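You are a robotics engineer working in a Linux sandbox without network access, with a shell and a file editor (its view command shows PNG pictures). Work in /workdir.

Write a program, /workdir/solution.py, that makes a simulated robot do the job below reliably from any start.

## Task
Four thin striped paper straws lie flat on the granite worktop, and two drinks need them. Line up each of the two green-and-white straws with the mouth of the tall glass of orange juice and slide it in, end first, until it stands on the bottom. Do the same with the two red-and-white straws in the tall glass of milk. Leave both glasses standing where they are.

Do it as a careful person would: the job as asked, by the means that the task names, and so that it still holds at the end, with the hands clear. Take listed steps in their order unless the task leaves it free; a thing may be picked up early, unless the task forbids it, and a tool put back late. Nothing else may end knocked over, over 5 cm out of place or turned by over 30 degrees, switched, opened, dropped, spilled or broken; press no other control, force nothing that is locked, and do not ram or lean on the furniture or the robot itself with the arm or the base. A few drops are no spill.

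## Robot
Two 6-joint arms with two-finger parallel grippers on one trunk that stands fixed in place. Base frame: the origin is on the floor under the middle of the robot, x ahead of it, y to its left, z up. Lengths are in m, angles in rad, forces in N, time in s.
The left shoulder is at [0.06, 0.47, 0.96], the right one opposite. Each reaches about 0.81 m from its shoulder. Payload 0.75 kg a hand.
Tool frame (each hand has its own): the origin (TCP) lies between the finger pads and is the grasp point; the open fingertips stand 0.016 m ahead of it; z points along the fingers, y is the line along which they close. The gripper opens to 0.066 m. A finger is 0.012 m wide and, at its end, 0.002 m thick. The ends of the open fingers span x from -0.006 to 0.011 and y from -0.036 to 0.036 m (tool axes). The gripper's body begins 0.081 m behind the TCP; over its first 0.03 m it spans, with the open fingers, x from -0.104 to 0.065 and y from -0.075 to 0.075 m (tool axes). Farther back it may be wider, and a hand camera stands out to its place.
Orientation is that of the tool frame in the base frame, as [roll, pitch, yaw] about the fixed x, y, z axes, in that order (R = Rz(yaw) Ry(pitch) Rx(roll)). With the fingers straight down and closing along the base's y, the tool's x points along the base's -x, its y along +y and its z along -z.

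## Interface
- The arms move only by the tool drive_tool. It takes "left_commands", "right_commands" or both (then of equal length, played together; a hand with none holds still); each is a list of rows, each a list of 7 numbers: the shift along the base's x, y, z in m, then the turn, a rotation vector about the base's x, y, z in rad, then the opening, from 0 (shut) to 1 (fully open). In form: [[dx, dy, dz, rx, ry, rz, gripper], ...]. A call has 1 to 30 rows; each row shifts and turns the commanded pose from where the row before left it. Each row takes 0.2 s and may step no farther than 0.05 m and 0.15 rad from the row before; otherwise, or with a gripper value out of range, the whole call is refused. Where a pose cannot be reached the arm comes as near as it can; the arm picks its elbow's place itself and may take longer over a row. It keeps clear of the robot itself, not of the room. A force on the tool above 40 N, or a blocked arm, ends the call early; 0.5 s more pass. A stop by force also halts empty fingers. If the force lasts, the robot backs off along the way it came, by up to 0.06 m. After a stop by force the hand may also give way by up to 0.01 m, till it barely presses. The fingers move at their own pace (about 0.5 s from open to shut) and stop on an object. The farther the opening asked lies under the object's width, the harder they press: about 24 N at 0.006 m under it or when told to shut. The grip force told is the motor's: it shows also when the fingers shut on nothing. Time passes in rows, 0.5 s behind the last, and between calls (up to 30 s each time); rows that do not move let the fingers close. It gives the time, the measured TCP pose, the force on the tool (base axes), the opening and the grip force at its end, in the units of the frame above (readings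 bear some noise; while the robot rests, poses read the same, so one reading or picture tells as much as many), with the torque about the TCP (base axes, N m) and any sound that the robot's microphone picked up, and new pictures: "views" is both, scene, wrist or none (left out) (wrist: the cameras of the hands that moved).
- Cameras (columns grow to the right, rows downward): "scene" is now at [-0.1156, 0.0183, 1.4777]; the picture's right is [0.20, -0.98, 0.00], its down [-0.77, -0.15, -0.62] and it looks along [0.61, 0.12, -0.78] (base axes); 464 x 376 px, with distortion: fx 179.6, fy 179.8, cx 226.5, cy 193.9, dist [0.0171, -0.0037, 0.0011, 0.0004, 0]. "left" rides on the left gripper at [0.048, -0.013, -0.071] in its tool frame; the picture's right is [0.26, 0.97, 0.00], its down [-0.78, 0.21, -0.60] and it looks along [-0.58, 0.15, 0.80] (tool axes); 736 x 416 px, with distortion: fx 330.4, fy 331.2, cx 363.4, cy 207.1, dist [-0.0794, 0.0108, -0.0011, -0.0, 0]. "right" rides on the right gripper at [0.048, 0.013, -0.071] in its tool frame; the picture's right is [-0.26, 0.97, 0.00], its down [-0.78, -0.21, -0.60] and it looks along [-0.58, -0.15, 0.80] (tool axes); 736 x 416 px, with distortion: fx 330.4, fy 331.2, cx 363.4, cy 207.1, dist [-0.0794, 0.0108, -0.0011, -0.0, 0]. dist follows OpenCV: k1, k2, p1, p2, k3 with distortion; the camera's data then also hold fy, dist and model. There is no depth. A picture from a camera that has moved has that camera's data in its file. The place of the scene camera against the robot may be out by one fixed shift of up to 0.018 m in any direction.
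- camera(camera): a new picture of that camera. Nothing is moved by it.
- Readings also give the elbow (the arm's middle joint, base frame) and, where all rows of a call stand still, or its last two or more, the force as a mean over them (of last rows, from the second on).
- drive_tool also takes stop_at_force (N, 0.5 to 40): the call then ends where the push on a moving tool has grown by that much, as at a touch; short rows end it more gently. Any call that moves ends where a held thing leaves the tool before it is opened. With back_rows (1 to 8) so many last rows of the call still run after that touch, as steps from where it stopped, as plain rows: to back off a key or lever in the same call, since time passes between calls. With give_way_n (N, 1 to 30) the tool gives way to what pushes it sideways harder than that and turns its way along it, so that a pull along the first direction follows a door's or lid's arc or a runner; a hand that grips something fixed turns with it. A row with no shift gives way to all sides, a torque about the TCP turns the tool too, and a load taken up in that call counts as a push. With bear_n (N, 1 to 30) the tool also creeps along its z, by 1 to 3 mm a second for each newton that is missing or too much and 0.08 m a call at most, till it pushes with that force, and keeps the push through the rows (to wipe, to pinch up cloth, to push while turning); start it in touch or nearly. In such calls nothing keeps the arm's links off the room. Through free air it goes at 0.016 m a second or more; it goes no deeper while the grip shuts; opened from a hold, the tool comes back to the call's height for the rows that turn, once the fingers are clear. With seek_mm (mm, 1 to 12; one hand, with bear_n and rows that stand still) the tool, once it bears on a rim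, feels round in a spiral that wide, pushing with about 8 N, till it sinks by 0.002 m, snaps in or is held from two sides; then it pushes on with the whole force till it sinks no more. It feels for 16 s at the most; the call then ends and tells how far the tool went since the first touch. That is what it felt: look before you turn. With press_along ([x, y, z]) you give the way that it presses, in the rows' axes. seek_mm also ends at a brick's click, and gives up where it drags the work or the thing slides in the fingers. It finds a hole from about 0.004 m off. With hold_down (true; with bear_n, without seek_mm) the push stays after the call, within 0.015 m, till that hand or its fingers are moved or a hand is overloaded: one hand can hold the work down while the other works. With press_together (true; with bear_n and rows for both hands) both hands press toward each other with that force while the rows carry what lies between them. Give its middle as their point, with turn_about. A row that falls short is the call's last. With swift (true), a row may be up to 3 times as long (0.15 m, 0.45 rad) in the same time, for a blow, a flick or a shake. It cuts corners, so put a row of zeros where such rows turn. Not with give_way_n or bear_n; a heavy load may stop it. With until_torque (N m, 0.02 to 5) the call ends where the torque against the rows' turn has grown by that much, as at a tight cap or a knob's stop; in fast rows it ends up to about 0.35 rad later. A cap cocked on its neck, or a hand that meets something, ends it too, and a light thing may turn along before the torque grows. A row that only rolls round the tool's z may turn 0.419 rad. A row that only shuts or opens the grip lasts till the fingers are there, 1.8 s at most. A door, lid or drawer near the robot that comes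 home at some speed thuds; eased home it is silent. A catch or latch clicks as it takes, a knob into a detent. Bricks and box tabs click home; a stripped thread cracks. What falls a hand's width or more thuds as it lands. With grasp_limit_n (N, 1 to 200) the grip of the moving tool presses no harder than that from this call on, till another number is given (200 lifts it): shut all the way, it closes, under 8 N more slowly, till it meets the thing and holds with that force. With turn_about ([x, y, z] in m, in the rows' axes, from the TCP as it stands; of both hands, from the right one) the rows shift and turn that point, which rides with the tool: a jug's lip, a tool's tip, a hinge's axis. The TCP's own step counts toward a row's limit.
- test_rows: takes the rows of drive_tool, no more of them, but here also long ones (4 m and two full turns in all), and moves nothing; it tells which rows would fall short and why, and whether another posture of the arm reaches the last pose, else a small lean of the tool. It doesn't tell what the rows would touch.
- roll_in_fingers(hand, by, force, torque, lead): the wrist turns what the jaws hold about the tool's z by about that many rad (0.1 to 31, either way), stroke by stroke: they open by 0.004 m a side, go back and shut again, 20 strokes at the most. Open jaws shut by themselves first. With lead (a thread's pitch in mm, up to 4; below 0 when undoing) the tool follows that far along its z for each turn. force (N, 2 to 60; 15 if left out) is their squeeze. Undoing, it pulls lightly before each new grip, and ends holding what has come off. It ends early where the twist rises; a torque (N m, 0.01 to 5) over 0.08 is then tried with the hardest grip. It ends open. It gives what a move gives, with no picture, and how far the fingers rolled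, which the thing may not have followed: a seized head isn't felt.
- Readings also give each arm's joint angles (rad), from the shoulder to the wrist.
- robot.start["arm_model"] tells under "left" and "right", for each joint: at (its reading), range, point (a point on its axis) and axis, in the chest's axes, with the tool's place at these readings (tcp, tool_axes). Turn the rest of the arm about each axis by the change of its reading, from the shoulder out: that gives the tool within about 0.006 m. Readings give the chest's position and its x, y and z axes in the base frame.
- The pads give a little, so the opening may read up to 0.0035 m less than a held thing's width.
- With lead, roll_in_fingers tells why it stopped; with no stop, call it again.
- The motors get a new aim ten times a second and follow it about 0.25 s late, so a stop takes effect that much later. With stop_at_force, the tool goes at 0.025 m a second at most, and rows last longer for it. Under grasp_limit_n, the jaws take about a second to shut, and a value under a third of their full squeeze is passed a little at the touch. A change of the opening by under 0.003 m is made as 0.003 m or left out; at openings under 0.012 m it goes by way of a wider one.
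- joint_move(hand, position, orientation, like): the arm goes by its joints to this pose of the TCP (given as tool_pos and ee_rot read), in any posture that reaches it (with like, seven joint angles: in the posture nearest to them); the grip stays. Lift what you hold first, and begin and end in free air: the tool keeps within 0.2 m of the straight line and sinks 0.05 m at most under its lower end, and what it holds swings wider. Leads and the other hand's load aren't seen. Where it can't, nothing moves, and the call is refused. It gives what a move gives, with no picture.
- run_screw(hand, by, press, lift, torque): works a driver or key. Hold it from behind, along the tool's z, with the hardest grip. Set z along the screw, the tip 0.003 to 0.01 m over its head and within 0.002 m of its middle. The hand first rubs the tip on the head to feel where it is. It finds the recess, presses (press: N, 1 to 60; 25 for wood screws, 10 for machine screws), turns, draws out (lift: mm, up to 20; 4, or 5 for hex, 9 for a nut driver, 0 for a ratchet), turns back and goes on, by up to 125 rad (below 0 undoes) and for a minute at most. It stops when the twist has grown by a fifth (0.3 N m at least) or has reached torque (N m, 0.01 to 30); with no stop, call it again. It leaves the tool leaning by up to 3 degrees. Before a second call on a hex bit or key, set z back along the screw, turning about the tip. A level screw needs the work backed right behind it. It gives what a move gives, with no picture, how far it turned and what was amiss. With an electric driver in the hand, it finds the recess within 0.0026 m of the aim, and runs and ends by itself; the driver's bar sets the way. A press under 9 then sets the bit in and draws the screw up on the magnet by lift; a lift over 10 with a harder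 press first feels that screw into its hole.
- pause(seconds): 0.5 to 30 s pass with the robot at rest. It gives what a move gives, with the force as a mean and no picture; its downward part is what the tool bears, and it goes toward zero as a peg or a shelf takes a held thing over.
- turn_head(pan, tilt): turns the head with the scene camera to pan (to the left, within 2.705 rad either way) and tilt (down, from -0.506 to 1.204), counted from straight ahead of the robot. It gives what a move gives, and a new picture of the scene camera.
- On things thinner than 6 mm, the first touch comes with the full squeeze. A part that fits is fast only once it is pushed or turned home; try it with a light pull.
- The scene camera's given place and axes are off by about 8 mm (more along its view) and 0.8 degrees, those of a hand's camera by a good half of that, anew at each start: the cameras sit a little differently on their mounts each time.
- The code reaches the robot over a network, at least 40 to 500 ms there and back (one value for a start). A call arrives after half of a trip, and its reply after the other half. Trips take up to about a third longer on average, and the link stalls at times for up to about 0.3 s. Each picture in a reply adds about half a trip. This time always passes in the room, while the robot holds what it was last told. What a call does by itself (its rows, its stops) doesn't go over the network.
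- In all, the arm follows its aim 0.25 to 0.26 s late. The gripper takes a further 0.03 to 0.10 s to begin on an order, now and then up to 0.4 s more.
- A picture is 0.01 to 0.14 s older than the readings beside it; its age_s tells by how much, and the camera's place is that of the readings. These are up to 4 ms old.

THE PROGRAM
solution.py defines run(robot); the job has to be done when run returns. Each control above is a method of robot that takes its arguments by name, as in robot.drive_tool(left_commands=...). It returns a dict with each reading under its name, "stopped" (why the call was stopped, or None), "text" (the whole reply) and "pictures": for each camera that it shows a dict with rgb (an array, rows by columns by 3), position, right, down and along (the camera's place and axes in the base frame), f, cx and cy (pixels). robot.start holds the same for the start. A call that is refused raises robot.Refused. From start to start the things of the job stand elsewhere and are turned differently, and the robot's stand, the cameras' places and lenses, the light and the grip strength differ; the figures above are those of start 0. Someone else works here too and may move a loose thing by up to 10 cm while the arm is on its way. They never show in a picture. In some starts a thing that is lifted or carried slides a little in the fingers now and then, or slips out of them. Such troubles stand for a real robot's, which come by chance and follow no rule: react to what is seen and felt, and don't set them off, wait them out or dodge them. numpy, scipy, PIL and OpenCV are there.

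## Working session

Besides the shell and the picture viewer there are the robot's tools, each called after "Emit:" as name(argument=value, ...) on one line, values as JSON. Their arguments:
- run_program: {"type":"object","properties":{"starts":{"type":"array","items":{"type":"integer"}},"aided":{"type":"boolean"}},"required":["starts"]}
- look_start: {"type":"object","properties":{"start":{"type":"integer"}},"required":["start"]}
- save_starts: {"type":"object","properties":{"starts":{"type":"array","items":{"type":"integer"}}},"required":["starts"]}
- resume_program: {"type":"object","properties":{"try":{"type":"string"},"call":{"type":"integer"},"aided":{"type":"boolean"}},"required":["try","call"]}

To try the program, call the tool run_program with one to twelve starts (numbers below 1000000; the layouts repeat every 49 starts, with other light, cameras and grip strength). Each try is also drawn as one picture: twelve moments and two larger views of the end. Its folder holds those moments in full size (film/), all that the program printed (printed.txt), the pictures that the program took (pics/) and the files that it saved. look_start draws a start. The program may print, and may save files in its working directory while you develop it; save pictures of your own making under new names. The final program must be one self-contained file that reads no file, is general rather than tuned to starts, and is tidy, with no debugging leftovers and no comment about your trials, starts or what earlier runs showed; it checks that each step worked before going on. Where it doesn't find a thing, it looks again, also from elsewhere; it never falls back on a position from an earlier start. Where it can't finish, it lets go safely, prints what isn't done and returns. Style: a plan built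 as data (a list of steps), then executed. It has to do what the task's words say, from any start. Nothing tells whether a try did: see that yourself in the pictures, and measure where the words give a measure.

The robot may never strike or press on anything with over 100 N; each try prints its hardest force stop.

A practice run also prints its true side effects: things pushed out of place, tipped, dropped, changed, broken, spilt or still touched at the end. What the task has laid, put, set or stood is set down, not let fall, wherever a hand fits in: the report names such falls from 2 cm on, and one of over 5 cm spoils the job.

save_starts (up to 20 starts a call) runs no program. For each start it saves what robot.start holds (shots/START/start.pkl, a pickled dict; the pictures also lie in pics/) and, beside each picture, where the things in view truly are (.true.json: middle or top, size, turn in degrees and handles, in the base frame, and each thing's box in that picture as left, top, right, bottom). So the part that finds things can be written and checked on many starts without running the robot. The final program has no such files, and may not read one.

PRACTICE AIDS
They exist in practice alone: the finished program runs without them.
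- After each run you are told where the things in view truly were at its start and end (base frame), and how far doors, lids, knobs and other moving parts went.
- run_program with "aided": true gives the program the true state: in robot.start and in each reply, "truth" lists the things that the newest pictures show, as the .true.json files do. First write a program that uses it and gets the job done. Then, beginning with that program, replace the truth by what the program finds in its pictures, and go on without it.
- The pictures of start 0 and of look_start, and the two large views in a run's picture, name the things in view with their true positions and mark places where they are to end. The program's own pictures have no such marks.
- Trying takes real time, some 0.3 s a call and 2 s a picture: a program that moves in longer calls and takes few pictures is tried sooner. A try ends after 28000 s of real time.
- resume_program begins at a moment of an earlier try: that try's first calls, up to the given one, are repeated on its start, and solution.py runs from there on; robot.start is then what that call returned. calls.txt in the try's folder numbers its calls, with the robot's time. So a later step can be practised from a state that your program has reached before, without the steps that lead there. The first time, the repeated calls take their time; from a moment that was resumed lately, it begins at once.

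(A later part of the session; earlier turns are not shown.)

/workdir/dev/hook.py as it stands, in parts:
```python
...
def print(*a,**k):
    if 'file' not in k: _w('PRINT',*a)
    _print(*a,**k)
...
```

```bash
cd /workdir; sed -n '480,515p;595,680p' runs/045_start155/dev.txt | cut -c1-230
```

```text
 330.2 FEEL_DOWN []
 331.1    #238 r p [ 0.6509 -0.1995  0.9234] lag [ -4.9   1.8 -10.8] [ 6  4 22 -2 -1  5] F -4 op 26.0/25.9/0.1  q [ 0.39  0.9   0.65  0.13  1.19 -1.49]
 331.1         miss [-1.   0.4  0.1] [0.1 0.1 0.1]
 332.1    #239 r p [ 0.6513 -0.2     0.922 ] lag [-2.8  2.7 -2.3] [ 5 -2  9  1  0  3] F 13 op 26.0/25.9/0.0  q [ 0.39  0.9   0.66  0.13  1.18 -1.49]
 332.1         miss [-0.6 -0.1  2. ] [ 0.1 -0.   0.1]
 332.9    #240 r p [ 0.6518 -0.2     0.922 ] lag [-2.9  2.5  1.2] [ 4 -9 12  4 -1  0] F 18 op 26.0/26.6/2.0  q [ 0.39  0.89  0.67  0.13  1.18 -1.49]
 332.9         miss [-0.  -0.1  3.5] [ 0.2 -0.2  0.1]
 333.7    #241 r p [ 0.6517 -0.2001  0.922 ] lag [-3.   2.3  4.7] [  4 -19  22   5  -7   1] F 14 op 26.0/26.3/0.9  q [ 0.39  0.89  0.67  0.13  1.17 -1.49]
 333.7         miss [-0.1 -0.2  3.5] [ 0.2 -0.3 -0.1]
 334.5    #242 r p [ 0.6514 -0.2001  0.922 ] lag [-2.7  2.6 -2.3] [  5  -7  20   1 -10   7] F 8 op 26.0/25.9/0.1  q [ 0.39  0.89  0.67  0.13  1.17 -1.49]
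 334.5   touch at 0.005538122466729134
 335.5    #243 r p [ 0.6511 -0.2008  0.9195] lag [-3.   1.9 -4.8] [  5  -7  28   1 -15   4] F 9 op 13.0/12.9/0.0  q [ 0.39  0.89  0.68  0.13  1.17 -1.49]
 335.5 FEEL_DOWN []
 336.5    #244 r p [ 0.6512 -0.2007  0.9195] lag [-3.6  1.1 -1.2] [  3 -13  27   3  -8   2] F 4 op 13.0/12.9/0.0  q [ 0.39  0.9   0.67  0.13  1.18 -1.49]
 336.5         miss [-0.7 -0.8  3.6] [0.1 0.1 0. ]
 337.3    #245 r p [ 0.6515 -0.2006  0.9195] lag [-4.1  0.3  2.4] [  1 -16  22   6   2   1] F 7 op 13.0/13.3/1.2  q [ 0.39  0.9   0.66  0.13  1.18 -1.49]
 337.3         miss [-0.4 -0.7  3.5] [0.1 0.1 0. ]
 338.1    #246 r p [ 0.6516 -0.2006  0.9197] lag [-3.2  1.2 -1.1] [  3 -13  27   3  -9   2] F 6 op 13.0/13.3/1.9  q [ 0.39  0.9   0.67  0.13  1.18 -1.49]
 338.1   touch at 0.003091796386194834
 339.0    #247 r p [ 0.6522 -0.2006  0.9183] lag [-2.6  1.2 -2.5] [ 3 -8 22  2 -9  0] F 8 op 7.4/6.7/0.0  q [ 0.39  0.9   0.66  0.13  1.18 -1.5 ]
 343.6    #249 r p [ 0.6235 -0.2126  0.9192] lag [0.4 0.1 1.1] [ 1 -2  2 -2 -4 -1] F 8 op 13.0/11.8/0.0  q [ 0.39  0.72  0.99  0.14  1.02 -1.52]
 344.8    #250 r p [ 0.6203 -0.212   0.9847] lag [ -2.9   0.7 -28.3] [ 2 33 22  3  2  2] F -9 op 13.0/12.9/0.0  q [ 0.39  0.71  0.8   0.13  1.24 -1.49]
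 344.8         miss [-3.4  0.6 -1.4] [0.1 0.7 0. ]
 344.8 LOOK_AT []
 344.8 ANCHOR []
 347.6    #252 r p [ 0.5412 -0.2432  1.1113] lag [  7.6   1.9 -26.5] [-3 47  5  1 -2 -1] F -8 op 66.0/65.9/0.0  q [ 0.46  0.44  0.8  -0.05  1.57 -1.49]
 347.6    #253 PIC right ties 9 off [-0.4 -0.5  0.2] [-0.05 -0.04 -0.07]
 347.6         TRUE {'name': 'paper straw', 'centre': [0.608, 0.107, 1.01], 'size': [0.197, 0.006, 0.006], 'yaw': 72.0, 'tilt': 77, 'foot_top_z': [0.914, 1.106]}
 347.6         TRUE {'name': 'paper straw', 'centre': [0.636, 0.116, 1.011], 'size': [0.197, 0.006, 0.006], 'yaw': 2.0, 'tilt': 77, 'foot_top_z': [0.914, 1.107]}
 347.6         TRUE {'name': 'paper straw', 'centre': [0.521, -0.014, 1.011], 'size': [0.197, 0.006, 0.006], 'yaw': -120.0, 'tilt': 78, 'foot_top_z': [0.914, 1.108]}
 347.6    find_lying [253] red -> [[[0.6333, -0.2259, 0.903], [0.5837, -0.0353, 0.903]]]
 347.6 WITHDRAW []
 347.6 PARK []
 352.2    #254 r p [ 0.2369 -0.5061  1.1977] lag [ 6.  -0.5 -1.7] [ 5 22 -8 -1 -1 -2] F 11 op 66.0/65.9/0.1  q [-0.16 -0.5   1.56 -0.05  2.03 -0.23]
 352.2 PARK []
 352.2    grasp ('right', np.float64(11.85), array([ 0.6231, -0.2059,  0.9151]), array([ 0.3625,  0.0944, -0.9272]), [[0.022, 0.0, 0.013], [-0.175, -0.0, 0.013]])
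 409.9         TRUE {'name': 'paper straw', 'centre': [0.516, -0.024, 1.167], 'size': [0.197, 0.006, 0.006], 'yaw': 22.0, 'tilt': 90, 'foot_top_z': [1.069, 1.266]}
 409.9    find_glass [299] milk -> [0.5125, -0.0264, 1.05]
 409.9    #300 PIC right ties 0 off [0. 0. 0.] [ 0.  0. -0.]
 409.9         TRUE {'name': 'paper straw', 'centre': [0.608, 0.107, 1.01], 'size': [0.197, 0.006, 0.006], 'yaw': 72.0, 'tilt': 77, 'foot_top_z': [0.914, 1.106]}
 409.9         TRUE {'name': 'paper straw', 'centre': [0.636, 0.116, 1.011], 'size': [0.197, 0.006, 0.006], 'yaw': 2.0, 'tilt': 77, 'foot_top_z': [0.914, 1.107]}
 409.9         TRUE {'name': 'paper straw', 'centre': [0.521, -0.014, 1.011], 'size': [0.197, 0.006, 0.006], 'yaw': -120.0, 'tilt': 78, 'foot_top_z': [0.914, 1.108]}
 409.9         TRUE {'name': 'paper straw', 'centre': [0.516, -0.024, 1.167], 'size': [0.197, 0.006, 0.006], 'yaw': 22.0, 'tilt': 90, 'foot_top_z': [1.069, 1.266]}
 409.9    find_held [299, 300] red -> [[0.0199, -0.0003, 0.017], [-0.1771, 0.0034, 0.0161]]
 411.9    #301 r p [ 0.5001 -0.0256  1.253 ] lag [  9.9  10.7 -35.4] [-5 45 17  9 -4 -6] F -9 op 5.6/5.6/2.4 foot [ 0.5076 -0.0258  1.0753] q [ 1.    0.37  1.04 -1.33  0.75 -1.85]
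 411.9         miss [-0.3 -1.5 -4.7] [-0.8  0.3 -0. ]
 411.9    way cost 2.3483002173768153 feet [[-0.0046, 0.002, 0.03], [-0.0161, 0.0063, -0.136]] leans [[0.04, 0.01, 1.0], [0.06, -0.07, 1.0]] pointing [0.9623 0.2721 0.    ]
 411.9 ENTER ['red']
 412.9    #302 r p [ 0.4986 -0.0273  1.2423] lag [  9.1   9.8 -28.7] [-4 46 -1 10 -2  0] F 7 op 5.6/5.6/2.1 foot [ 0.5065 -0.022   1.0647] q [ 1.    0.36  1.11 -1.4   0.74 -1.73]
 412.9         miss [-0.3  1.9  1.3] [ 0.5  0.  -0.1]
 413.7    #303 r p [ 0.4973 -0.0287  1.2161] lag [  8.3   9.  -28.7] [-4 46 -1 11 -2 -4] F 4 op 5.6/5.6/1.7 foot [ 0.5049 -0.0234  1.0385] q [ 1.    0.34  1.22 -1.5   0.73 -1.59]
 413.7         miss [-0.1 -0.1 -0. ] [-0.1 -0.   0.1]
 413.7    #304 PIC left ties 9 off [ 0.1  0.6 -0.4] [ 0.   -0.05 -0.04]
 413.7         TRUE {'name': 'paper straw', 'centre': [0.608, 0.107, 1.01], 'size': [0.197, 0.006, 0.006], 'yaw': 72.0, 'tilt': 77, 'foot_top_z': [0.914, 1.106]}
 413.7         TRUE {'name': 'paper straw', 'centre': [0.636, 0.116, 1.011], 'size': [0.197, 0.006, 0.006], 'yaw': 2.0, 'tilt': 77, 'foot_top_z': [0.914, 1.107]}
 413.7         TRUE {'name': 'paper straw', 'centre': [0.521, -0.014, 1.011], 'size': [0.197, 0.006, 0.006], 'yaw': -120.0, 'tilt': 78, 'foot_top_z': [0.914, 1.108]}
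 413.7         TRUE {'name': 'paper straw', 'centre': [0.51, -0.026, 1.135], 'size': [0.197, 0.006, 0.006], 'yaw': -24.0, 'tilt': 88, 'foot_top_z': [1.036, 1.234]}
 413.7    find_glass [304] milk -> [0.5125, -0.0265, 1.05]
 413.7    #305 PIC right ties 0 off [ 0. -0. -0.] [ 0. -0.  0.]
 413.7         TRUE {'name': 'paper straw', 'centre': [0.608, 0.107, 1.01], 'size': [0.197, 0.006, 0.006], 'yaw': 72.0, 'tilt': 77, 'foot_top_z': [0.914, 1.106]}
 413.7         TRUE {'name': 'paper straw', 'centre': [0.636, 0.116, 1.011], 'size': [0.197, 0.006, 0.006], 'yaw': 2.0, 'tilt': 77, 'foot_top_z': [0.914, 1.107]}
 413.7         TRUE {'name': 'paper straw', 'centre': [0.521, -0.014, 1.011], 'size': [0.197, 0.006, 0.006], 'yaw': -120.0, 'tilt': 78, 'foot_top_z': [0.914, 1.108]}
 413.7         TRUE {'name': 'paper straw', 'centre': [0.51, -0.026, 1.135], 'size': [0.197, 0.006, 0.006], 'yaw': -24.0, 'tilt': 88, 'foot_top_z': [1.037, 1.234]}
 413.7    find_held [304, 305] red -> [[0.0194, -0.0, 0.0171], [-0.1776, 0.0028, 0.0162]]
 413.7 SLIDE_DOWN []
 415.6    #306 r p [ 0.4958 -0.0312  1.1865] lag [  7.7   7.2 -25.4] [-5 45 -5  9 -3 -4] F 3 op 5.6/5.6/1.5 foot [ 0.5038 -0.0222  1.0086] q [ 1.    0.34  1.33 -1.63  0.73 -1.41]
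 415.6         miss [1.1 0.2 3.3] [ 0.2 -0.3  0. ]
 416.6    #307 r p [ 0.4925 -0.0308  1.1501] lag [ 1.6  1.7 -3.7] [-1  9 -6  7 -4 -4] F 6 op 5.6/5.6/1.4 foot [ 0.4992 -0.0196  0.9722] q [ 1.01  0.35  1.43 -1.75  0.74 -1.23]
 416.6         miss [-1.3  1.9  0.1] [-0.  -0.1  0.3]
 417.4    #308 r p [ 0.4922 -0.0312  1.1469] lag [-0.2  3.2 -6.7] [ 3 11  0  0 -1  8] F 4 op 5.6/5.6/2.0 foot [ 0.4984 -0.0199  0.9691] q [ 1.01  0.35  1.44 -1.76  0.74 -1.22]
 417.4         miss [-2.   1.6 -3. ] [0.  0.1 0.1]
 418.2    #309 r p [ 0.4918 -0.0338  1.1232] lag [-1.3  3.1 -3.5] [  5   6  -6  15  -1 -10] F 6 op 5.6/5.6/1.4 foot [ 0.4973 -0.021   0.9454] q [ 1.01  0.36  1.5  -1.83  0.76 -1.11]
 418.2         miss [-1.2 -0.2  1.5] [-0.2  0.2 -0.1]
 419.1    #310 r p [ 0.4931 -0.0367  1.102 ] lag [ 0.2  1.5 -4.6] [-1  5  2  0 -9 10] F 6 op 5.6/5.6/1.4 foot [ 0.4985 -0.0206  0.9244] q [ 1.    0.38  1.55 -1.91  0.77 -0.98]
 419.1         miss [ 1.2 -0.3 -1.2] [0.3 0.1 0.3]
 419.1 FEEL_DOWN []
 419.9    #311 r p [ 0.4929 -0.0377  1.0984] lag [ 2.1 -0.3 -4.6] [-6  5  4 -7 -9 10] F 6 op 5.6/5.6/1.7 foot [ 0.4992 -0.0226  0.9209] q [ 1.    0.39  1.56 -1.92  0.78 -0.98]
 419.9         miss [ 2.7 -2.6 -0.1] [-0.3 -0.3 -0.1]
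 420.7    #312 r p [ 0.4906 -0.0362  1.0964] lag [ 1.6 -0.5 -3.2] [-4  4 -1  6 -6 -5] F 5 op 5.6/5.6/1.9 foot [ 0.4959 -0.0206  0.9188] q [ 1.01  0.39  1.56 -1.91  0.79 -0.98]
 420.7         miss [-0.6 -0.6  1.4] [-0.1  0.1 -0.3]
 421.6    #313 r p [ 0.4897 -0.0353  1.0926] lag [ 0.4  0.2 -3.6] [-1  4  2  2 -2  1] F 6 op 5.6/5.6/1.9 foot [ 0.4955 -0.019   0.9151] q [ 1.01  0.39  1.57 -1.93  0.79 -0.95]
 421.6         miss [-0.9  1.  -0.3] [ 0.1 -0.1  0.1]
 422.4    #314 r p [ 0.4901 -0.036   1.0876] lag [-0.5  0.3 -5. ] [ 0  3  7  2 -5  4] F 2 op 5.6/4.8/0.1 foot [ 0.4948 -0.02    0.91  ] q [ 1.01  0.39  1.58 -1.94  0.79 -0.94]
 422.4         miss [-1.7  0.  -1.5] [-0.   0.2  0.2]
 422.4   touch at -0.003953636370228164
 422.4    #315 PIC left ties 8 off [-0.3  0.5 -0.6] [-0.   -0.02  0.02]
 422.4         TRUE {'name': 'paper straw', 'centre': [0.608, 0.107, 1.01], 'size': [0.197, 0.006, 0.006], 'yaw': 72.0, 'tilt': 77, 'foot_top_z': [0.914, 1.106]}
 422.4         TRUE {'name': 'paper straw', 'centre': [0.636, 0.116, 1.011], 'size': [0.197, 0.006, 0.006], 'yaw': 2.0, 'tilt': 77, 'foot_top_z': [0.914, 1.107]}
 422.4         TRUE {'name': 'paper straw', 'centre': [0.521, -0.014, 1.011], 'size': [0.197, 0.006, 0.006], 'yaw': -120.0, 'tilt': 78, 'foot_top_z': [0.914, 1.108]}
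 422.4         TRUE {'name': 'paper straw', 'centre': [0.522, -0.035, 1.008], 'size': [0.197, 0.006, 0.006], 'yaw': -28.0, 'tilt': 78, 'foot_top_z': [0.914, 1.102]}
 422.4    #316 PIC right ties 1 off [ 0.2  0.3 -0.3] [0.07 0.09 0.04]
 422.4         TRUE {'name': 'paper straw', 'centre': [0.608, 0.107, 1.01], 'size': [0.197, 0.006, 0.006], 'yaw': 72.0, 'tilt': 77, 'foot_top_z': [0.914, 1.106]}
 422.4         TRUE {'name': 'paper straw', 'centre': [0.636, 0.116, 1.011], 'size': [0.197, 0.006, 0.006], 'yaw': 2.0, 'tilt': 77, 'foot_top_z': [0.914, 1.107]}
 422.4         TRUE {'name': 'paper straw', 'centre': [0.521, -0.014, 1.011], 'size': [0.197, 0.006, 0.006], 'yaw': -120.0, 'tilt': 78, 'foot_top_z': [0.914, 1.108]}
 422.4         TRUE {'name': 'paper straw', 'centre': [0.522, -0.035, 1.008], 'size': [0.197, 0.006, 0.006], 'yaw': -29.0, 'tilt': 78, 'foot_top_z': [0.914, 1.102]}
 422.4    find_held [315, 316] red -> None
 422.4 PRINT stand red straw 2 in the milk: the straw is not seen in the fingers
 422.4 RECOVER []
 424.6    #317 r p [ 0.4917 -0.0342  1.1167] lag [  2.5   4.8 -34.1] [ 1 43 22 -4  1 11] F -9 op 5.6/4.8/0.1 foot [ 0.4966 -0.023   0.9388] q [ 1.01  0.37  1.51 -1.83  0.77 -1.1 ]
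 424.6         miss [-0.7 -2.  -6.6] [-0.5  0.2 -0.2]
 425.4    #318 r p [ 0.4919 -0.0319  1.1477] lag [  3.3   5.6 -33.6] [ 1 40 24 -2  0  7] F -8 op 5.6/4.8/0.0 foot [ 0.4982 -0.021   0.9698] q [ 1.01  0.35  1.44 -1.75  0.74 -1.22]
 425.4         miss [-0.2 -1.1  0.7] [-0.1 -0.   0. ]
 426.2    #319 r p [ 0.4937 -0.0308  1.187 ] lag [  2.5   7.9 -33.4] [ 6 38 24  0  9  3] F -9 op 5.6/4.8/0.1 foot [ 0.5019 -0.0222  1.0091] q [ 1.01  0.34  1.33 -1.63  0.74 -1.41]
 426.2         miss [-1.9  0.1  0.5] [-0.1 -0.1 -0.2]
 427.4    #320 r p [ 0.4981 -0.03    1.2212] lag [ -0.7   1.6 -10.8] [ 3  4 17  6  4  3] F -6 op 5.6/4.8/0.2 foot [ 0.5059 -0.0217  1.0432] q [ 1.    0.34  1.21 -1.49  0.72 -1.59]
 427.4         miss [0.7 1.1 5.1] [ 0.7 -0.1  0.1]
 428.3    #321 r p [ 0.5002 -0.0277  1.2435] lag [ 1.1  1.6 -9.6] [-1  5 12 10 -1 -5] F -9 op 5.6/4.8/0.1 foot [ 0.5083 -0.0219  1.0654] q [ 1.    0.36  1.11 -1.39  0.74 -1.74]
 428.3         miss [ 1.9 -0.6  1.2] [-0.1 -0.1  0.1]
 429.1    #322 r p [ 0.5007 -0.0266  1.2528] lag [ 1.7  0.8 -9.9] [-2  5 15  1  1  4] F -9 op 5.6/4.8/0.1 foot [ 0.5086 -0.026   1.0746] q [ 1.    0.37  1.05 -1.34  0.76 -1.84]
 429.1         miss [ 1.  -0.9 -0.2] [ 0.1 -0.1 -0.3]
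 430.0    #323 r p [ 0.5006 -0.0261  1.2531] lag [ 1.7  1.3 -9.6] [-1  7 11  2  2  2] F -9 op 5.6/4.8/0.1 foot [ 0.5086 -0.0254  1.0749] q [ 1.    0.38  1.04 -1.34  0.76 -1.84]
 430.8    #324 r p [ 0.5006 -0.026   1.2533] lag [ 1.7  1.4 -9.4] [0 8 9 2 3 2] F -10 op 5.6/4.8/0.0 foot [ 0.5087 -0.0252  1.0751] q [ 1.    0.38  1.04 -1.34  0.76 -1.84]
 431.6    #325 r p [ 0.5006 -0.026   1.2535] lag [ 1.7  1.4 -9.2] [0 8 9 2 3 2] F -9 op 5.6/4.8/0.0 foot [ 0.5087 -0.0252  1.0753] q [ 1.    0.38  1.04 -1.34  0.76 -1.84]
 431.6 LOOK_AT []
 437.4    #326 l p [0.508  0.1575 1.3175] lag [ 0.6 -0.4 -7.9] [ 0  0 19  2  8 14] F -9 op 66.0/65.5/0.0  q [-0.27  0.36  0.77 -1.24  1.26 -2.07]
 437.4    #327 PIC left ties 10 off [ 0.3 -0.5 -0.5] [0.09 0.05 0.  ]
 437.4         TRUE {'name': 'paper straw', 'centre': [0.608, 0.107, 1.01], 'size': [0.197, 0.006, 0.006], 'yaw': 72.0, 'tilt': 77, 'foot_top_z': [0.914, 1.106]}
 437.4         TRUE {'name': 'paper straw', 'centre': [0.636, 0.116, 1.011], 'size': [0.197, 0.006, 0.006], 'yaw': 2.0, 'tilt': 77, 'foot_top_z': [0.914, 1.107]}
 437.4         TRUE {'name': 'paper straw', 'centre': [0.521, -0.014, 1.011], 'size': [0.197, 0.006, 0.006], 'yaw': -120.0, 'tilt': 78, 'foot_top_z': [0.914, 1.108]}
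 437.4         TRUE {'name': 'paper straw', 'centre': [0.522, -0.035, 1.008], 'size': [0.197, 0.006, 0.006], 'yaw': -29.0, 'tilt': 78, 'foot_top_z': [0.914, 1.102]}
 437.4    #328 PIC right ties 0 off [0. 0. 0.] [-0. -0. -0.]
 437.4         TRUE {'name': 'paper straw', 'centre': [0.608, 0.107, 1.01], 'size': [0.197, 0.006, 0.006], 'yaw': 72.0, 'tilt': 77, 'foot_top_z': [0.914, 1.106]}
```

```bash
cd /workdir; sed -n '300,362p;700,760p' runs/045_start174/dev.txt | cut -c1-150
```

```text
 262.7    #178 l p [0.6086 0.2038 0.9168] lag [-1.8 -1.6 -9.7] [-3 13  6 -3 -4  1] F 4 op 10.5/10.1/0.0  q [-0.44  0.86  0.71 -0.04  1.36  2.63]
 264.0    #179 l p [0.6088 0.2036 0.9168] lag [-1.6 -1.8 -9.7] [-4 11 10  0 -9  2] F 1 op 6.9/6.6/0.0  q [-0.44  0.86  0.71 -0.04  1.36  2.63]
 265.5    #180 l p [0.6089 0.2037 0.9167] lag [-1.5 -1.7 -9.8] [-4 11 10  0 -9  2] F 7 op 11.0/10.5/0.0  q [-0.44  0.86  0.71 -0.04  1.36  2.63]
 266.6    #181 l p [0.609  0.2038 0.9164] lag [ -1.4  -1.6 -10.1] [ -4  10  13   1 -12   2] F 6 op 5.8/5.6/1.0  q [-0.44  0.86  0.72 -0.04  1.35  2.63
 268.0    #182 l p [0.6091 0.2022 0.9166] lag [-1.3 -3.2 -9.9] [ -5  10  13  -2 -16   2] F 6 op 11.5/11.2/0.0  q [-0.44  0.86  0.72 -0.04  1.35  2.63]
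 269.0    #183 l p [0.6086 0.2031 0.9168] lag [ -1.8  -2.3 -11.2] [ -4   9  19  -2 -18   2] F -2 op 11.5/11.2/0.1  q [-0.44  0.85  0.72 -0.04  1.35  2
 270.0    #184 l p [0.6076 0.2049 0.9172] lag [ -2.7  -0.5 -10.8] [-2  9 16 -1 -6 -1] F -4 op 7.2/6.3/0.1  q [-0.44  0.85  0.71 -0.04  1.36  2.63]
 271.3    #185 l p [0.6079 0.2041 0.9167] lag [ -2.5  -1.3 -11.3] [ -3   8  20  -3 -12  -1] F 6 op 10.5/10.1/0.0  q [-0.44  0.85  0.72 -0.04  1.36  2.
 272.6    #186 l p [0.6063 0.2039 0.917 ] lag [ -4.1  -1.5 -11. ] [-4 10 15 -4 -1  1] F -5 op 6.9/7.3/0.0  q [-0.44  0.86  0.71 -0.04  1.37  2.63]
 274.8    #187 l p [0.6064 0.204  0.9167] lag [ -4.   -1.4 -11.3] [-4  9 17 -3 -3  1] F 5 op 11.0/11.2/0.1  q [-0.44  0.85  0.71 -0.04  1.37  2.63]
 275.7    #188 l p [0.6067 0.204  0.9165] lag [ -3.7  -1.4 -11.5] [-4 11 15 -3 -3 -1] F 6 op 7.2/6.6/0.9  q [-0.44  0.86  0.71 -0.04  1.37  2.63]
 277.1    #189 l p [0.6067 0.2023 0.9165] lag [ -3.7  -3.1 -11.5] [ -5   7  22  -6 -13   1] F 7 op 11.5/11.2/0.0  q [-0.44  0.85  0.72 -0.04  1.36  2.
 278.0    #190 l p [0.6067 0.2031 0.9168] lag [ -3.7  -2.3 -12.7] [ -4   9  22  -6 -11   0] F -4 op 11.5/11.2/0.2  q [-0.44  0.86  0.71 -0.04  1.36  2
 279.0    #191 l p [0.608  0.2047 0.9203] lag [-2.4 -0.7 -9.2] [-1 12  6 -6  1  3] F -5 op 7.2/6.6/0.0  q [-0.43  0.86  0.7  -0.04  1.38  2.63]
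 281.2    #192 l p [0.6084 0.2046 0.9199] lag [-2.  -0.8 -9.6] [ 0 11 10 -6 -4  4] F 5 op 10.5/10.9/0.1  q [-0.43  0.86  0.7  -0.04  1.37  2.63]
 282.1    #193 l p [0.6081 0.2054 0.9169] lag [-1.4 -0.3 -9.1] [-1 11  8 -2 -4  2] F 1 op 10.5/10.5/0.0  q [-0.43  0.86  0.71 -0.04  1.36  2.63]
 282.1         miss [-0.2  0.9 -1. ] [0.3 0.  0. ]
 283.4    #194 l p [0.6072 0.2057 0.9166] lag [-2.3 -0.  -9.4] [-2 11  7  0  2 -1] F 3 op 7.3/6.3/0.1  q [-0.43  0.86  0.71 -0.04  1.37  2.63]
 284.3    #195 l p [0.6071 0.2046 0.9166] lag [-2.4 -1.1 -9.4] [-3 11  9 -1 -2  0] F 2 op 11.0/11.2/0.1  q [-0.44  0.86  0.71 -0.04  1.37  2.63]
 285.1    #196 l p [0.6071 0.2046 0.9167] lag [ -2.4  -1.1 -10.8] [-3 10 14 -1 -7  0] F -4 op 11.0/11.2/0.0  q [-0.44  0.86  0.71 -0.04  1.37  2.63]
 286.2    #197 l p [0.6072 0.2048 0.9166] lag [ -2.3  -0.9 -10.9] [-3 12 12  1 -5 -1] F 0 op 7.2/6.6/0.1  q [-0.44  0.86  0.71 -0.04  1.37  2.63]
 287.6    #198 l p [0.6077 0.203  0.9168] lag [ -1.9  -2.7 -10.7] [ -4  12  11  -4 -10   2] F 7 op 11.5/11.2/0.0  q [-0.44  0.86  0.71 -0.04  1.36  2.
 288.5    #199 l p [0.6077 0.2031 0.9168] lag [ -1.9  -2.6 -12.2] [ -5  11  18  -1 -17   0] F 7 op 11.5/11.2/0.0  q [-0.44  0.86  0.71 -0.04  1.36  2.
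 289.3    #200 l p [0.6059 0.2053 0.9165] lag [ -3.6  -0.4 -12.5] [-2 10 20 -3 -5  0] F -4 op 7.2/6.6/0.0  q [-0.44  0.86  0.71 -0.04  1.37  2.63]
 291.0    #201 l p [0.6064 0.2036 0.9166] lag [ -3.2  -2.1 -12.4] [ -4   9  21  -5 -12   2] F 6 op 10.5/10.1/0.1  q [-0.44  0.86  0.71 -0.04  1.37  2.
 291.8    #202 l p [0.6059 0.2049 0.9176] lag [ -3.6  -0.8 -12.9] [-2  9 22 -5 -8  2] F -5 op 10.5/10.5/0.0  q [-0.44  0.86  0.71 -0.04  1.38  2.63]
 293.1    #203 l p [0.6064 0.2056 0.9198] lag [ -3.1  -0.1 -10.7] [-2 10 13 -1  0 -2] F -4 op 7.3/7.0/0.1  q [-0.44  0.86  0.7  -0.04  1.38  2.63]
 294.8    #204 l p [0.6067 0.2055 0.9195] lag [ -2.8  -0.2 -11. ] [-2 11 14 -1 -3 -1] F 5 op 11.0/11.2/0.0  q [-0.44  0.86  0.7  -0.04  1.38  2.63]
 295.9    #205 l p [0.6063 0.2059 0.9166] lag [-1.8 -0.5 -8.8] [-1 11  7 -2 -2 -1] F 0 op 11.0/11.2/0.0  q [-0.43  0.86  0.71 -0.04  1.38  2.63]
 295.9         miss [-0.4  0.4 -0.9] [0.  0.2 0. ]
 297.2    #206 l p [0.6065 0.2062 0.9162] lag [-1.6 -0.2 -9.2] [-1  9 12 -1 -7 -1] F 13 op 7.2/8.4/0.3  q [-0.43  0.86  0.71 -0.04  1.37  2.63]
 298.5    #207 l p [0.6064 0.2049 0.9168] lag [-1.7 -1.5 -8.6] [-3  8 12 -2 -9 -2] F 7 op 11.5/11.2/0.1  q [-0.44  0.85  0.71 -0.04  1.37  2.63]
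 299.5    #208 l p [0.6057 0.2059 0.9185] lag [-2.4 -0.5 -8.4] [-3 11  5  1  3 -1] F 3 op 11.5/11.2/0.0  q [-0.44  0.86  0.7  -0.04  1.39  2.63]
 300.6    #209 l p [0.6062 0.2058 0.9176] lag [-1.9 -0.6 -9.3] [-2 12  7  0 -2  0] F 6 op 7.2/6.6/0.0  q [-0.44  0.86  0.7  -0.04  1.38  2.63]
 302.3    #210 l p [0.6062 0.2057 0.9165] lag [ -1.9  -0.7 -10.4] [ -2   9  16   0 -10   0] F 6 op 10.5/10.5/0.5  q [-0.44  0.86  0.71 -0.04  1.37  2.
 303.4    #211 l p [0.6063 0.2059 0.9165] lag [ -1.8  -0.5 -10.4] [-3 11 13  2 -8 -3] F 3 op 5.8/5.6/0.1  q [-0.44  0.86  0.71 -0.03  1.37  2.63]
 304.9    #212 l p [0.6066 0.2041 0.9167] lag [ -1.6  -2.3 -10.2] [ -3   9  15  -4 -15   0] F 6 op 11.0/11.2/0.0  q [-0.44  0.86  0.71 -0.04  1.37  2.
 305.7    #213 l p [0.6054 0.2053 0.9196] lag [-2.7 -1.1 -8.8] [-4 12  4  0  3 -1] F -4 op 11.0/11.5/0.1  q [-0.44  0.86  0.7  -0.04  1.39  2.63]
 307.0    #214 l p [0.6055 0.2056 0.9195] lag [-2.6 -0.8 -8.9] [-3 13  3 -1  5  2] F 2 op 7.8/7.0/0.1  q [-0.44  0.86  0.69 -0.04  1.39  2.63]
 308.3    #215 l p [0.6059 0.2054 0.9192] lag [-2.2 -1.  -9.2] [-3 11  8 -1 -2  2] F 4 op 11.5/10.9/0.0  q [-0.44  0.86  0.7  -0.04  1.39  2.63]
 309.1    #216 l p [0.6058 0.2055 0.9165] lag [-1.8 -1.1 -9. ] [-3 13  4  0 -1  2] F 12 op 11.5/11.2/0.2  q [-0.44  0.86  0.7  -0.04  1.38  2.63]
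 309.1         miss [-0.1  0.1 -0.7] [0.1 0.1 0. ]
 310.2    #217 l p [0.6057 0.2059 0.9167] lag [-1.9 -0.7 -8.8] [-1 10  8 -4 -3  1] F -0 op 7.2/7.7/0.1  q [-0.43  0.86  0.71 -0.04  1.38  2.63]
 312.1    #218 l p [0.6058 0.2046 0.9168] lag [-1.9 -2.  -8.7] [-3 10  9 -5 -6  0] F 4 op 10.5/10.5/0.1  q [-0.44  0.86  0.71 -0.04  1.37  2.63]
 312.9    #219 l p [0.6057 0.205  0.9168] lag [ -1.9  -1.6 -10.2] [ -3   9  15  -2 -11   2] F 0 op 10.5/10.1/0.1  q [-0.44  0.86  0.71 -0.04  1.38  2.
 314.2    #220 l p [0.6047 0.2065 0.9169] lag [ -2.9  -0.1 -10.1] [-2 10 12 -2  0  0] F 2 op 6.9/7.7/0.0  q [-0.43  0.86  0.71 -0.04  1.39  2.63]
 315.1    #221 l p [0.6048 0.2065 0.9169] lag [ -2.8  -0.1 -10.1] [-2 11 11 -2  0  0] F -3 op 11.0/10.9/0.0  q [-0.43  0.86  0.71 -0.04  1.39  2.63]
 316.1    #222 l p [0.6044 0.2068 0.9168] lag [ -3.2   0.2 -11.6] [-2 10 16  1 -2 -1] F -5 op 11.0/10.9/0.0  q [-0.44  0.86  0.71 -0.04  1.39  2.63]
 317.4    #223 l p [0.605  0.2067 0.9183] lag [ -2.6   0.1 -10.2] [-2 11 11  0  0  0] F -2 op 6.6/7.3/0.0  q [-0.43  0.86  0.7  -0.04  1.39  2.63]
 318.6    #224 l p [0.6053 0.2066 0.918 ] lag [ -2.3  -0.  -10.5] [-2 12 11  1 -2 -3] F 4 op 11.5/11.5/0.1  q [-0.43  0.86  0.7  -0.04  1.39  2.63]
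 319.7    #225 l p [0.6051 0.2066 0.9167] lag [-1.6 -0.4 -8. ] [-2  9  7  1 -2 -1] F 13 op 11.5/11.5/0.3  q [-0.44  0.86  0.71 -0.04  1.38  2.63]
 319.7         miss [-0.2 -0.   0.7] [ 0.  -0.1 -0.1]
 321.0    #226 l p [0.6053 0.2077 0.9168] lag [-1.4  0.7 -7.9] [ 1  9  6 -3  0  3] F -2 op 7.8/8.8/0.0  q [-0.43  0.86  0.71 -0.04  1.38  2.63]
 322.8    #227 l p [0.6059 0.207  0.9168] lag [-0.8 -0.  -7.9] [ 0 11  5 -1 -3  2] F 1 op 10.5/10.1/0.0  q [-0.43  0.86  0.71 -0.04  1.38  2.63]
 323.6    #228 l p [0.6051 0.2072 0.9177] lag [-1.6  0.2 -8.5] [ 0 14  0 -1  6  3] F -5 op 10.5/10.1/0.1  q [-0.43  0.86  0.7  -0.04  1.4   2.63]
 325.0    #229 l p [0.6052 0.2073 0.9177] lag [-1.5  0.3 -8.5] [ 0 13  1 -2  5  2] F -1 op 6.9/6.3/0.0  q [-0.43  0.86  0.7  -0.04  1.39  2.63]
 326.5    #230 l p [0.6053 0.2073 0.9171] lag [-1.4  0.3 -9.1] [ 0 12  6 -1 -1  2] F 5 op 11.0/11.5/0.0  q [-0.43  0.86  0.7  -0.04  1.39  2.63]
 327.5    #231 l p [0.6051 0.2073 0.9166] lag [-1.6  0.3 -9.6] [ 0 11 10 -1 -4  2] F 5 op 5.8/6.6/0.1  q [-0.43  0.86  0.71 -0.04  1.39  2.63]
 328.9    #232 l p [0.6055 0.2059 0.9169] lag [-1.2 -1.1 -9.3] [ -1   8  14  -4 -12   3] F 6 op 11.5/11.5/0.1  q [-0.43  0.86  0.71 -0.04  1.38  2.63]
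 329.8    #233 l p [0.6046 0.2067 0.9186] lag [-2.1 -0.3 -9. ] [-1 13  2 -2  4  4] F -5 op 11.5/11.9/0.1  q [-0.43  0.86  0.69 -0.04  1.4   2.63]
 330.8    #234 l p [0.6047 0.2071 0.9184] lag [-2.   0.1 -9.2] [-1 14  2  0  5 -1] F -1 op 6.6/7.3/0.0  q [-0.43  0.86  0.69 -0.04  1.4   2.63]
 330.8 PRINT stand green straw 2 in the juice: the fingers missed the straw
 330.8 RECOVER []
 689.1    #513 l p [0.5934 0.2142 0.9162] lag [ -3.1  -1.2 -11.1] [ -3   8  21  -3 -11   1] F 5 op 11.5/10.9/0.1  q [-0.43  0.82  0.77 -0.03  1.4   2.
 690.1    #514 l p [0.5936 0.2143 0.9161] lag [ -2.9  -1.1 -11.2] [ -3   7  23  -2 -14   1] F 5 op 6.6/5.9/0.0  q [-0.43  0.82  0.78 -0.03  1.39  2.6 
 691.4    #515 l p [0.5939 0.2129 0.9161] lag [ -2.6  -2.5 -11.2] [ -4   6  25  -6 -20   1] F 7 op 10.5/9.8/0.1  q [-0.43  0.82  0.78 -0.04  1.39  2.6
 692.2    #516 l p [0.5938 0.2138 0.9162] lag [ -2.7  -1.6 -12.6] [ -4   6  30  -2 -23  -2] F -1 op 10.5/9.5/0.0  q [-0.43  0.82  0.78 -0.03  1.39  2.
 693.5    #517 l p [0.5934 0.2152 0.9164] lag [ -3.1  -0.2 -12.4] [ -2   6  27  -1 -15  -1] F -3 op 6.3/5.6/0.3  q [-0.43  0.82  0.78 -0.03  1.4   2.5
 694.9    #518 l p [0.5939 0.2137 0.9163] lag [ -2.6  -1.7 -12.5] [ -3   6  29  -3 -23   1] F 6 op 11.0/10.1/0.1  q [-0.43  0.82  0.78 -0.03  1.39  2.
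 695.9    #519 l p [0.593  0.2154 0.9164] lag [ -3.5   0.  -13.9] [ -3   6  34   1 -19   0] F -5 op 11.0/10.5/0.1  q [-0.43  0.82  0.78 -0.03  1.4   2
 697.1    #520 l p [0.5931 0.2166 0.918 ] lag [ -3.3   1.2 -12.3] [  0   6  27  -1 -11   1] F -4 op 7.3/7.0/0.0  q [-0.43  0.82  0.77 -0.03  1.41  2.6
 699.0    #521 l p [0.5929 0.2167 0.9173] lag [ -3.5   1.3 -13. ] [  0   5  32  -1 -14   1] F 4 op 11.5/11.2/0.1  q [-0.43  0.82  0.77 -0.03  1.4   2.
 700.1    #522 l p [0.5926 0.2172 0.9161] lag [ 1.  -0.4 -3.5] [  0   3   5   1 -12   1] F 12 op 11.5/10.5/0.0  q [-0.43  0.82  0.78 -0.03  1.4   2.6 
 700.1         miss [-0.3  0.5  0.8] [0.1 0.  0. ]
 700.1 PRINT stand green straw 2 in the juice: the fingers missed the straw
 700.1 RECOVER []
 701.6    #523 l p [0.5928 0.2146 0.9172] lag [ 1.1 -3.  -2.4] [ -5   2   5   2 -17   2] F 0 op 26.0/25.9/0.1  q [-0.43  0.81  0.78 -0.03  1.39  2.6 ]
 702.8    #524 l p [0.587  0.2181 0.9811] lag [-4.7  0.6 -9.1] [ -3 -49 125   1 -63   3] F -8 op 26.0/26.2/0.0  q [-0.43  0.83  0.53 -0.03  1.64  2.59
 702.8         miss [-5.9  3.6 -4.9] [0.3 0.9 0.1]
 702.8 PICK_UP ['green']
 702.8 WITHDRAW []
 702.8 PARK []
 710.5    #526 l p [0.2364 0.5014 1.1976] lag [ 5.3  1.  -1.5] [ 0 20 -7 -1 -1 11] F 9 op 66.0/66.1/0.1  q [ 0.2  -0.5   1.56 -0.01  2.04  0.24]
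 710.5 PARK []
 710.5    grasp ('left', np.float64(7.39), array([0.4628, 0.1987, 0.9141]), array([-0.3228, -0.2681, -0.9077]), [[0.0208, 0.0, 0.0198], [-0.1643, 0.0,
 710.5 PINCH ['green']
 714.9    #527 l p [0.4595 0.2202 0.9666] lag [-2.1  6.  -5.4] [ 6  1 18 10  4  4] F -4 op 36.0/36.0/0.0  q [-0.4   0.55  1.14 -0.38  1.67 -0.43]
 715.7    #528 l p [0.462  0.2139 0.9708] lag [-1.5  5.6 -6.8] [ 7  5 16  6  4  6] F -3 op 36.0/36.0/0.1  q [-0.4   0.56  1.12 -0.39  1.67 -0.43]
 715.7         miss [ 0.4 -0.4 -1.2] [-0.2  0.2  0. ]
 715.7    #529 PIC left ties 0 off [ 0. -0. -0.] [-0. -0.  0.]
 715.7         TRUE {'name': 'paper straw', 'centre': [0.483, 0.086, 1.011], 'size': [0.197, 0.006, 0.006], 'yaw': -19.0, 'tilt': 78, 'foot_top_z': [0
 715.7    find_lying [529] green -> [[[0.4211, 0.1923, 0.903], [0.6165, 0.2173, 0.903]]]
 715.7 PRINT stand green straw 2 in the juice: the straw is not where it was
 715.7 RECOVER []
 715.7 PICK_UP ['green']
 715.7 WITHDRAW []
 715.7 PARK []
 719.6    #530 l p [0.236  0.5005 1.1978] lag [ 4.9  0.1 -1.3] [ 1 20 -8 -6  2  2] F 8 op 66.0/66.1/0.1  q [ 0.2  -0.5   1.56 -0.01  2.04  0.23]
 719.6 PARK []
 719.6    grasp ('left', np.float64(0.93), array([0.5855, 0.2135, 0.9155]), array([ 0.1722,  0.0222, -0.9848]), [[0.0286, 0.0, 0.0177], [-0.1654, 0.0,
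 719.6 PINCH ['green']
 727.8    #532 l p [0.5841 0.2174 0.9662] lag [-1.4  3.9 -9.2] [ 6  1 26 -2 -5 -3] F -7 op 36.0/36.0/0.1  q [-0.48  0.81  0.62  0.1   1.59  2.54]
 728.6    #533 l p [0.5859 0.2128 0.9752] lag [-0.8  3.2 -9.6] [ 5  6 20 -1 -3 -2] F -4 op 36.0/36.0/0.0  q [-0.49  0.82  0.58  0.1   1.6   2.54]
 728.6         miss [ 0.3 -0.6 -0.2] [ 0.1 -0.  -0.1]
 728.6    #534 PIC left ties 7 off [0.5 0.  0. ] [-0.02  0.03 -0.01]
 728.6         TRUE {'name': 'paper straw', 'centre': [0.483, 0.086, 1.011], 'size': [0.197, 0.006, 0.006], 'yaw': -19.0, 'tilt': 78, 'foot_top_z': [0
 728.6    sight [[13.3, 2.9, 0.0], [13.6, 0.4, 0.0]] shift [13.5  0.8  0. ]
 730.1    #535 l p [0.5952 0.2122 0.9424] lag [-3.1  0.4 -3. ] [-3 -9 27  3 -7 -7] F 6 op 36.0/36.0/0.0  q [-0.48  0.85  0.63  0.1   1.52  2.55]
 730.1         miss [-3.9 -2.   1.9] [ 0.2  0.  -0.1]
 731.0    #536 l p [0.5985 0.2148 0.9358] lag [-3.6  0.9 -7.7] [ -2  -9  41   2 -16   1] F -6 op 36.0/36.0/0.0  q [-0.47  0.87  0.62  0.1   1.51  2.57
 731.0         miss [-0.6  0.5 -4.7] [ 0.2  0.3 -0.5]
 731.0    #537 PIC left ties 0 off [ 0. -0. -0.] [ 0. -0.  0.]
 731.0         TRUE {'name': 'paper straw', 'centre': [0.483, 0.086, 1.011], 'size': [0.197, 0.006, 0.006], 'yaw': -19.0, 'tilt': 78, 'foot_top_z': [0
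 731.0    sight [[2.6, -0.1, 0.0], [2.5, 0.8, 0.0]] shift [2.5 0.7 0. ]
 732.5    #538 l p [0.5969 0.2179 0.9189] lag [-2.8  1.  -4.4] [-1  7  1  1 13  5] F 1 op 26.0/25.9/0.0  q [-0.47  0.89  0.63  0.1   1.52  2.55]
 732.5         miss [-5.1  3.2 -8.7] [1.  2.1 0. ]
 733.6    #539 l p [0.601  0.216  0.9169] lag [ -3.7   2.3 -33.2] [ 1 51  7  0  9  2] F -5 op 26.0/25.9/0.0  q [-0.47  0.89  0.64  0.1   1.48  2.55]
 733.6         miss [ -0.7   1.1 -10.6] [0.3 0.9 0.2]
 734.4    #540 l p [0.6029 0.215  0.9289] lag [ -2.6   2.4 -33.5] [ 2 42 26 -2 -8  0] F -6 op 26.0/25.9/0.2  q [-0.47  0.87  0.64  0.1   1.47  2.55]
 734.4         miss [ 1.4 -0.1  1.5] [-0.4 -0.6  0.2]
 734.4 FEEL_DOWN []
 735.5    #541 l p [0.6025 0.2147 0.9285] lag [ -1.6   2.  -10. ] [  3  -2  36  -4 -20  -4] F 6 op 26.0/25.9/0.0  q [-0.47  0.87  0.65  0.1   1.47  2.
 735.5         miss [ 1.  -0.4  3.1] [-0.4 -0.6  0.2]
 736.3    #542 l p [0.6021 0.2155 0.9273] lag [-1.1  2.5 -7.7] [  4  -4  32  -3 -17  -2] F -2 op 26.0/25.9/0.1  q [-0.47  0.87  0.64  0.1   1.48  2.55
```

```bash
cd /workdir; cat > dev/t60.py <<'EOF'
import re,glob,sys,collections,numpy as np
st=collections.defaultdict(list)
for f in sorted(sum([glob.glob('/workdir/runs/%s_start*/dev.txt'%r) for r in sys.argv[1:]],[])):
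    L=open(f).read().split('\n');roll=None
    for i,l in enumerate(L):
        m=re.search(r'grasp \(.*array\(\[(.*?)\]\), \[\[(.*?)\], \[(.*?)\]\]',l)
        if m:
            z=np.array(eval('['+m[1]+']'));a=np.array(eval('['+m[2]+']'));b=np.array(eval('['+m[3]+']'))
            pitch=np.arcsin((a-b)[2]/.197);roll=round(np.degrees(np.arccos(min(1,-z[2]/np.cos(pitch)))))
            roll=min([0,8,15,22],key=lambda r:abs(r-roll))
        if 'CLOSE_ON_STRAW' in l:
            j=i+1
            while j<len(L) and not re.search('PRINT|LINE_UP|LAY_DOWN',L[j]): j+=1
            n=sum('#' in x for x in L[i:j]);st[roll].append((n,'PRINT' in L[j],f.split('/')[3]))
for r in sorted(st):
    v=st[r];print(r,len(v),'median',np.median([x[0] for x in v]),'fails',[x for x in v if x[1]],'long',[x for x in v if x[0]>50 and not x[1]])
EOF
python dev/t60.py 039 040 041 043 045
```

```text
Traceback (most recent call last):
  File "/workdir/dev/t60.py", line 14, in <module>
    n=sum('#' in x for x in L[i:j]);st[roll].append((n,'PRINT' in L[j],f.split('/')[3]))
                                                                  ~^^^
IndexError: list index out of range
```

```bash
cd /workdir; sed -i 's/while j<len(L) and/while j<len(L)-1 and/' dev/t60.py; python dev/t60.py 041 043 045; python dev/t60.py 036 037 038 039 040 | cut -c1-600
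```

```text
0 89 median 19.0 fails [] long [(58, False, '041_start22'), (57, False, '041_start42'), (81, False, '043_start105')]
8 17 median 44.0 fails [(100, True, '045_start174'), (123, True, '045_start174'), (124, True, '045_start174')] long [(94, False, '041_start42'), (66, False, '041_start48'), (60, False, '041_start48')]
15 4 median 18.5 fails [] long []
22 6 median 28.0 fails [(31, True, '041_start8'), (41, True, '041_start8')] long [(51, False, '041_start27')]Traceback (most recent call last):
  File "/workdir/dev/t60.py", line 15, in <module>
    for r in sorted(st):
             ~~~~~~^^^^
TypeError: '<' not supported between instances of 'NoneType' and 'int'
```

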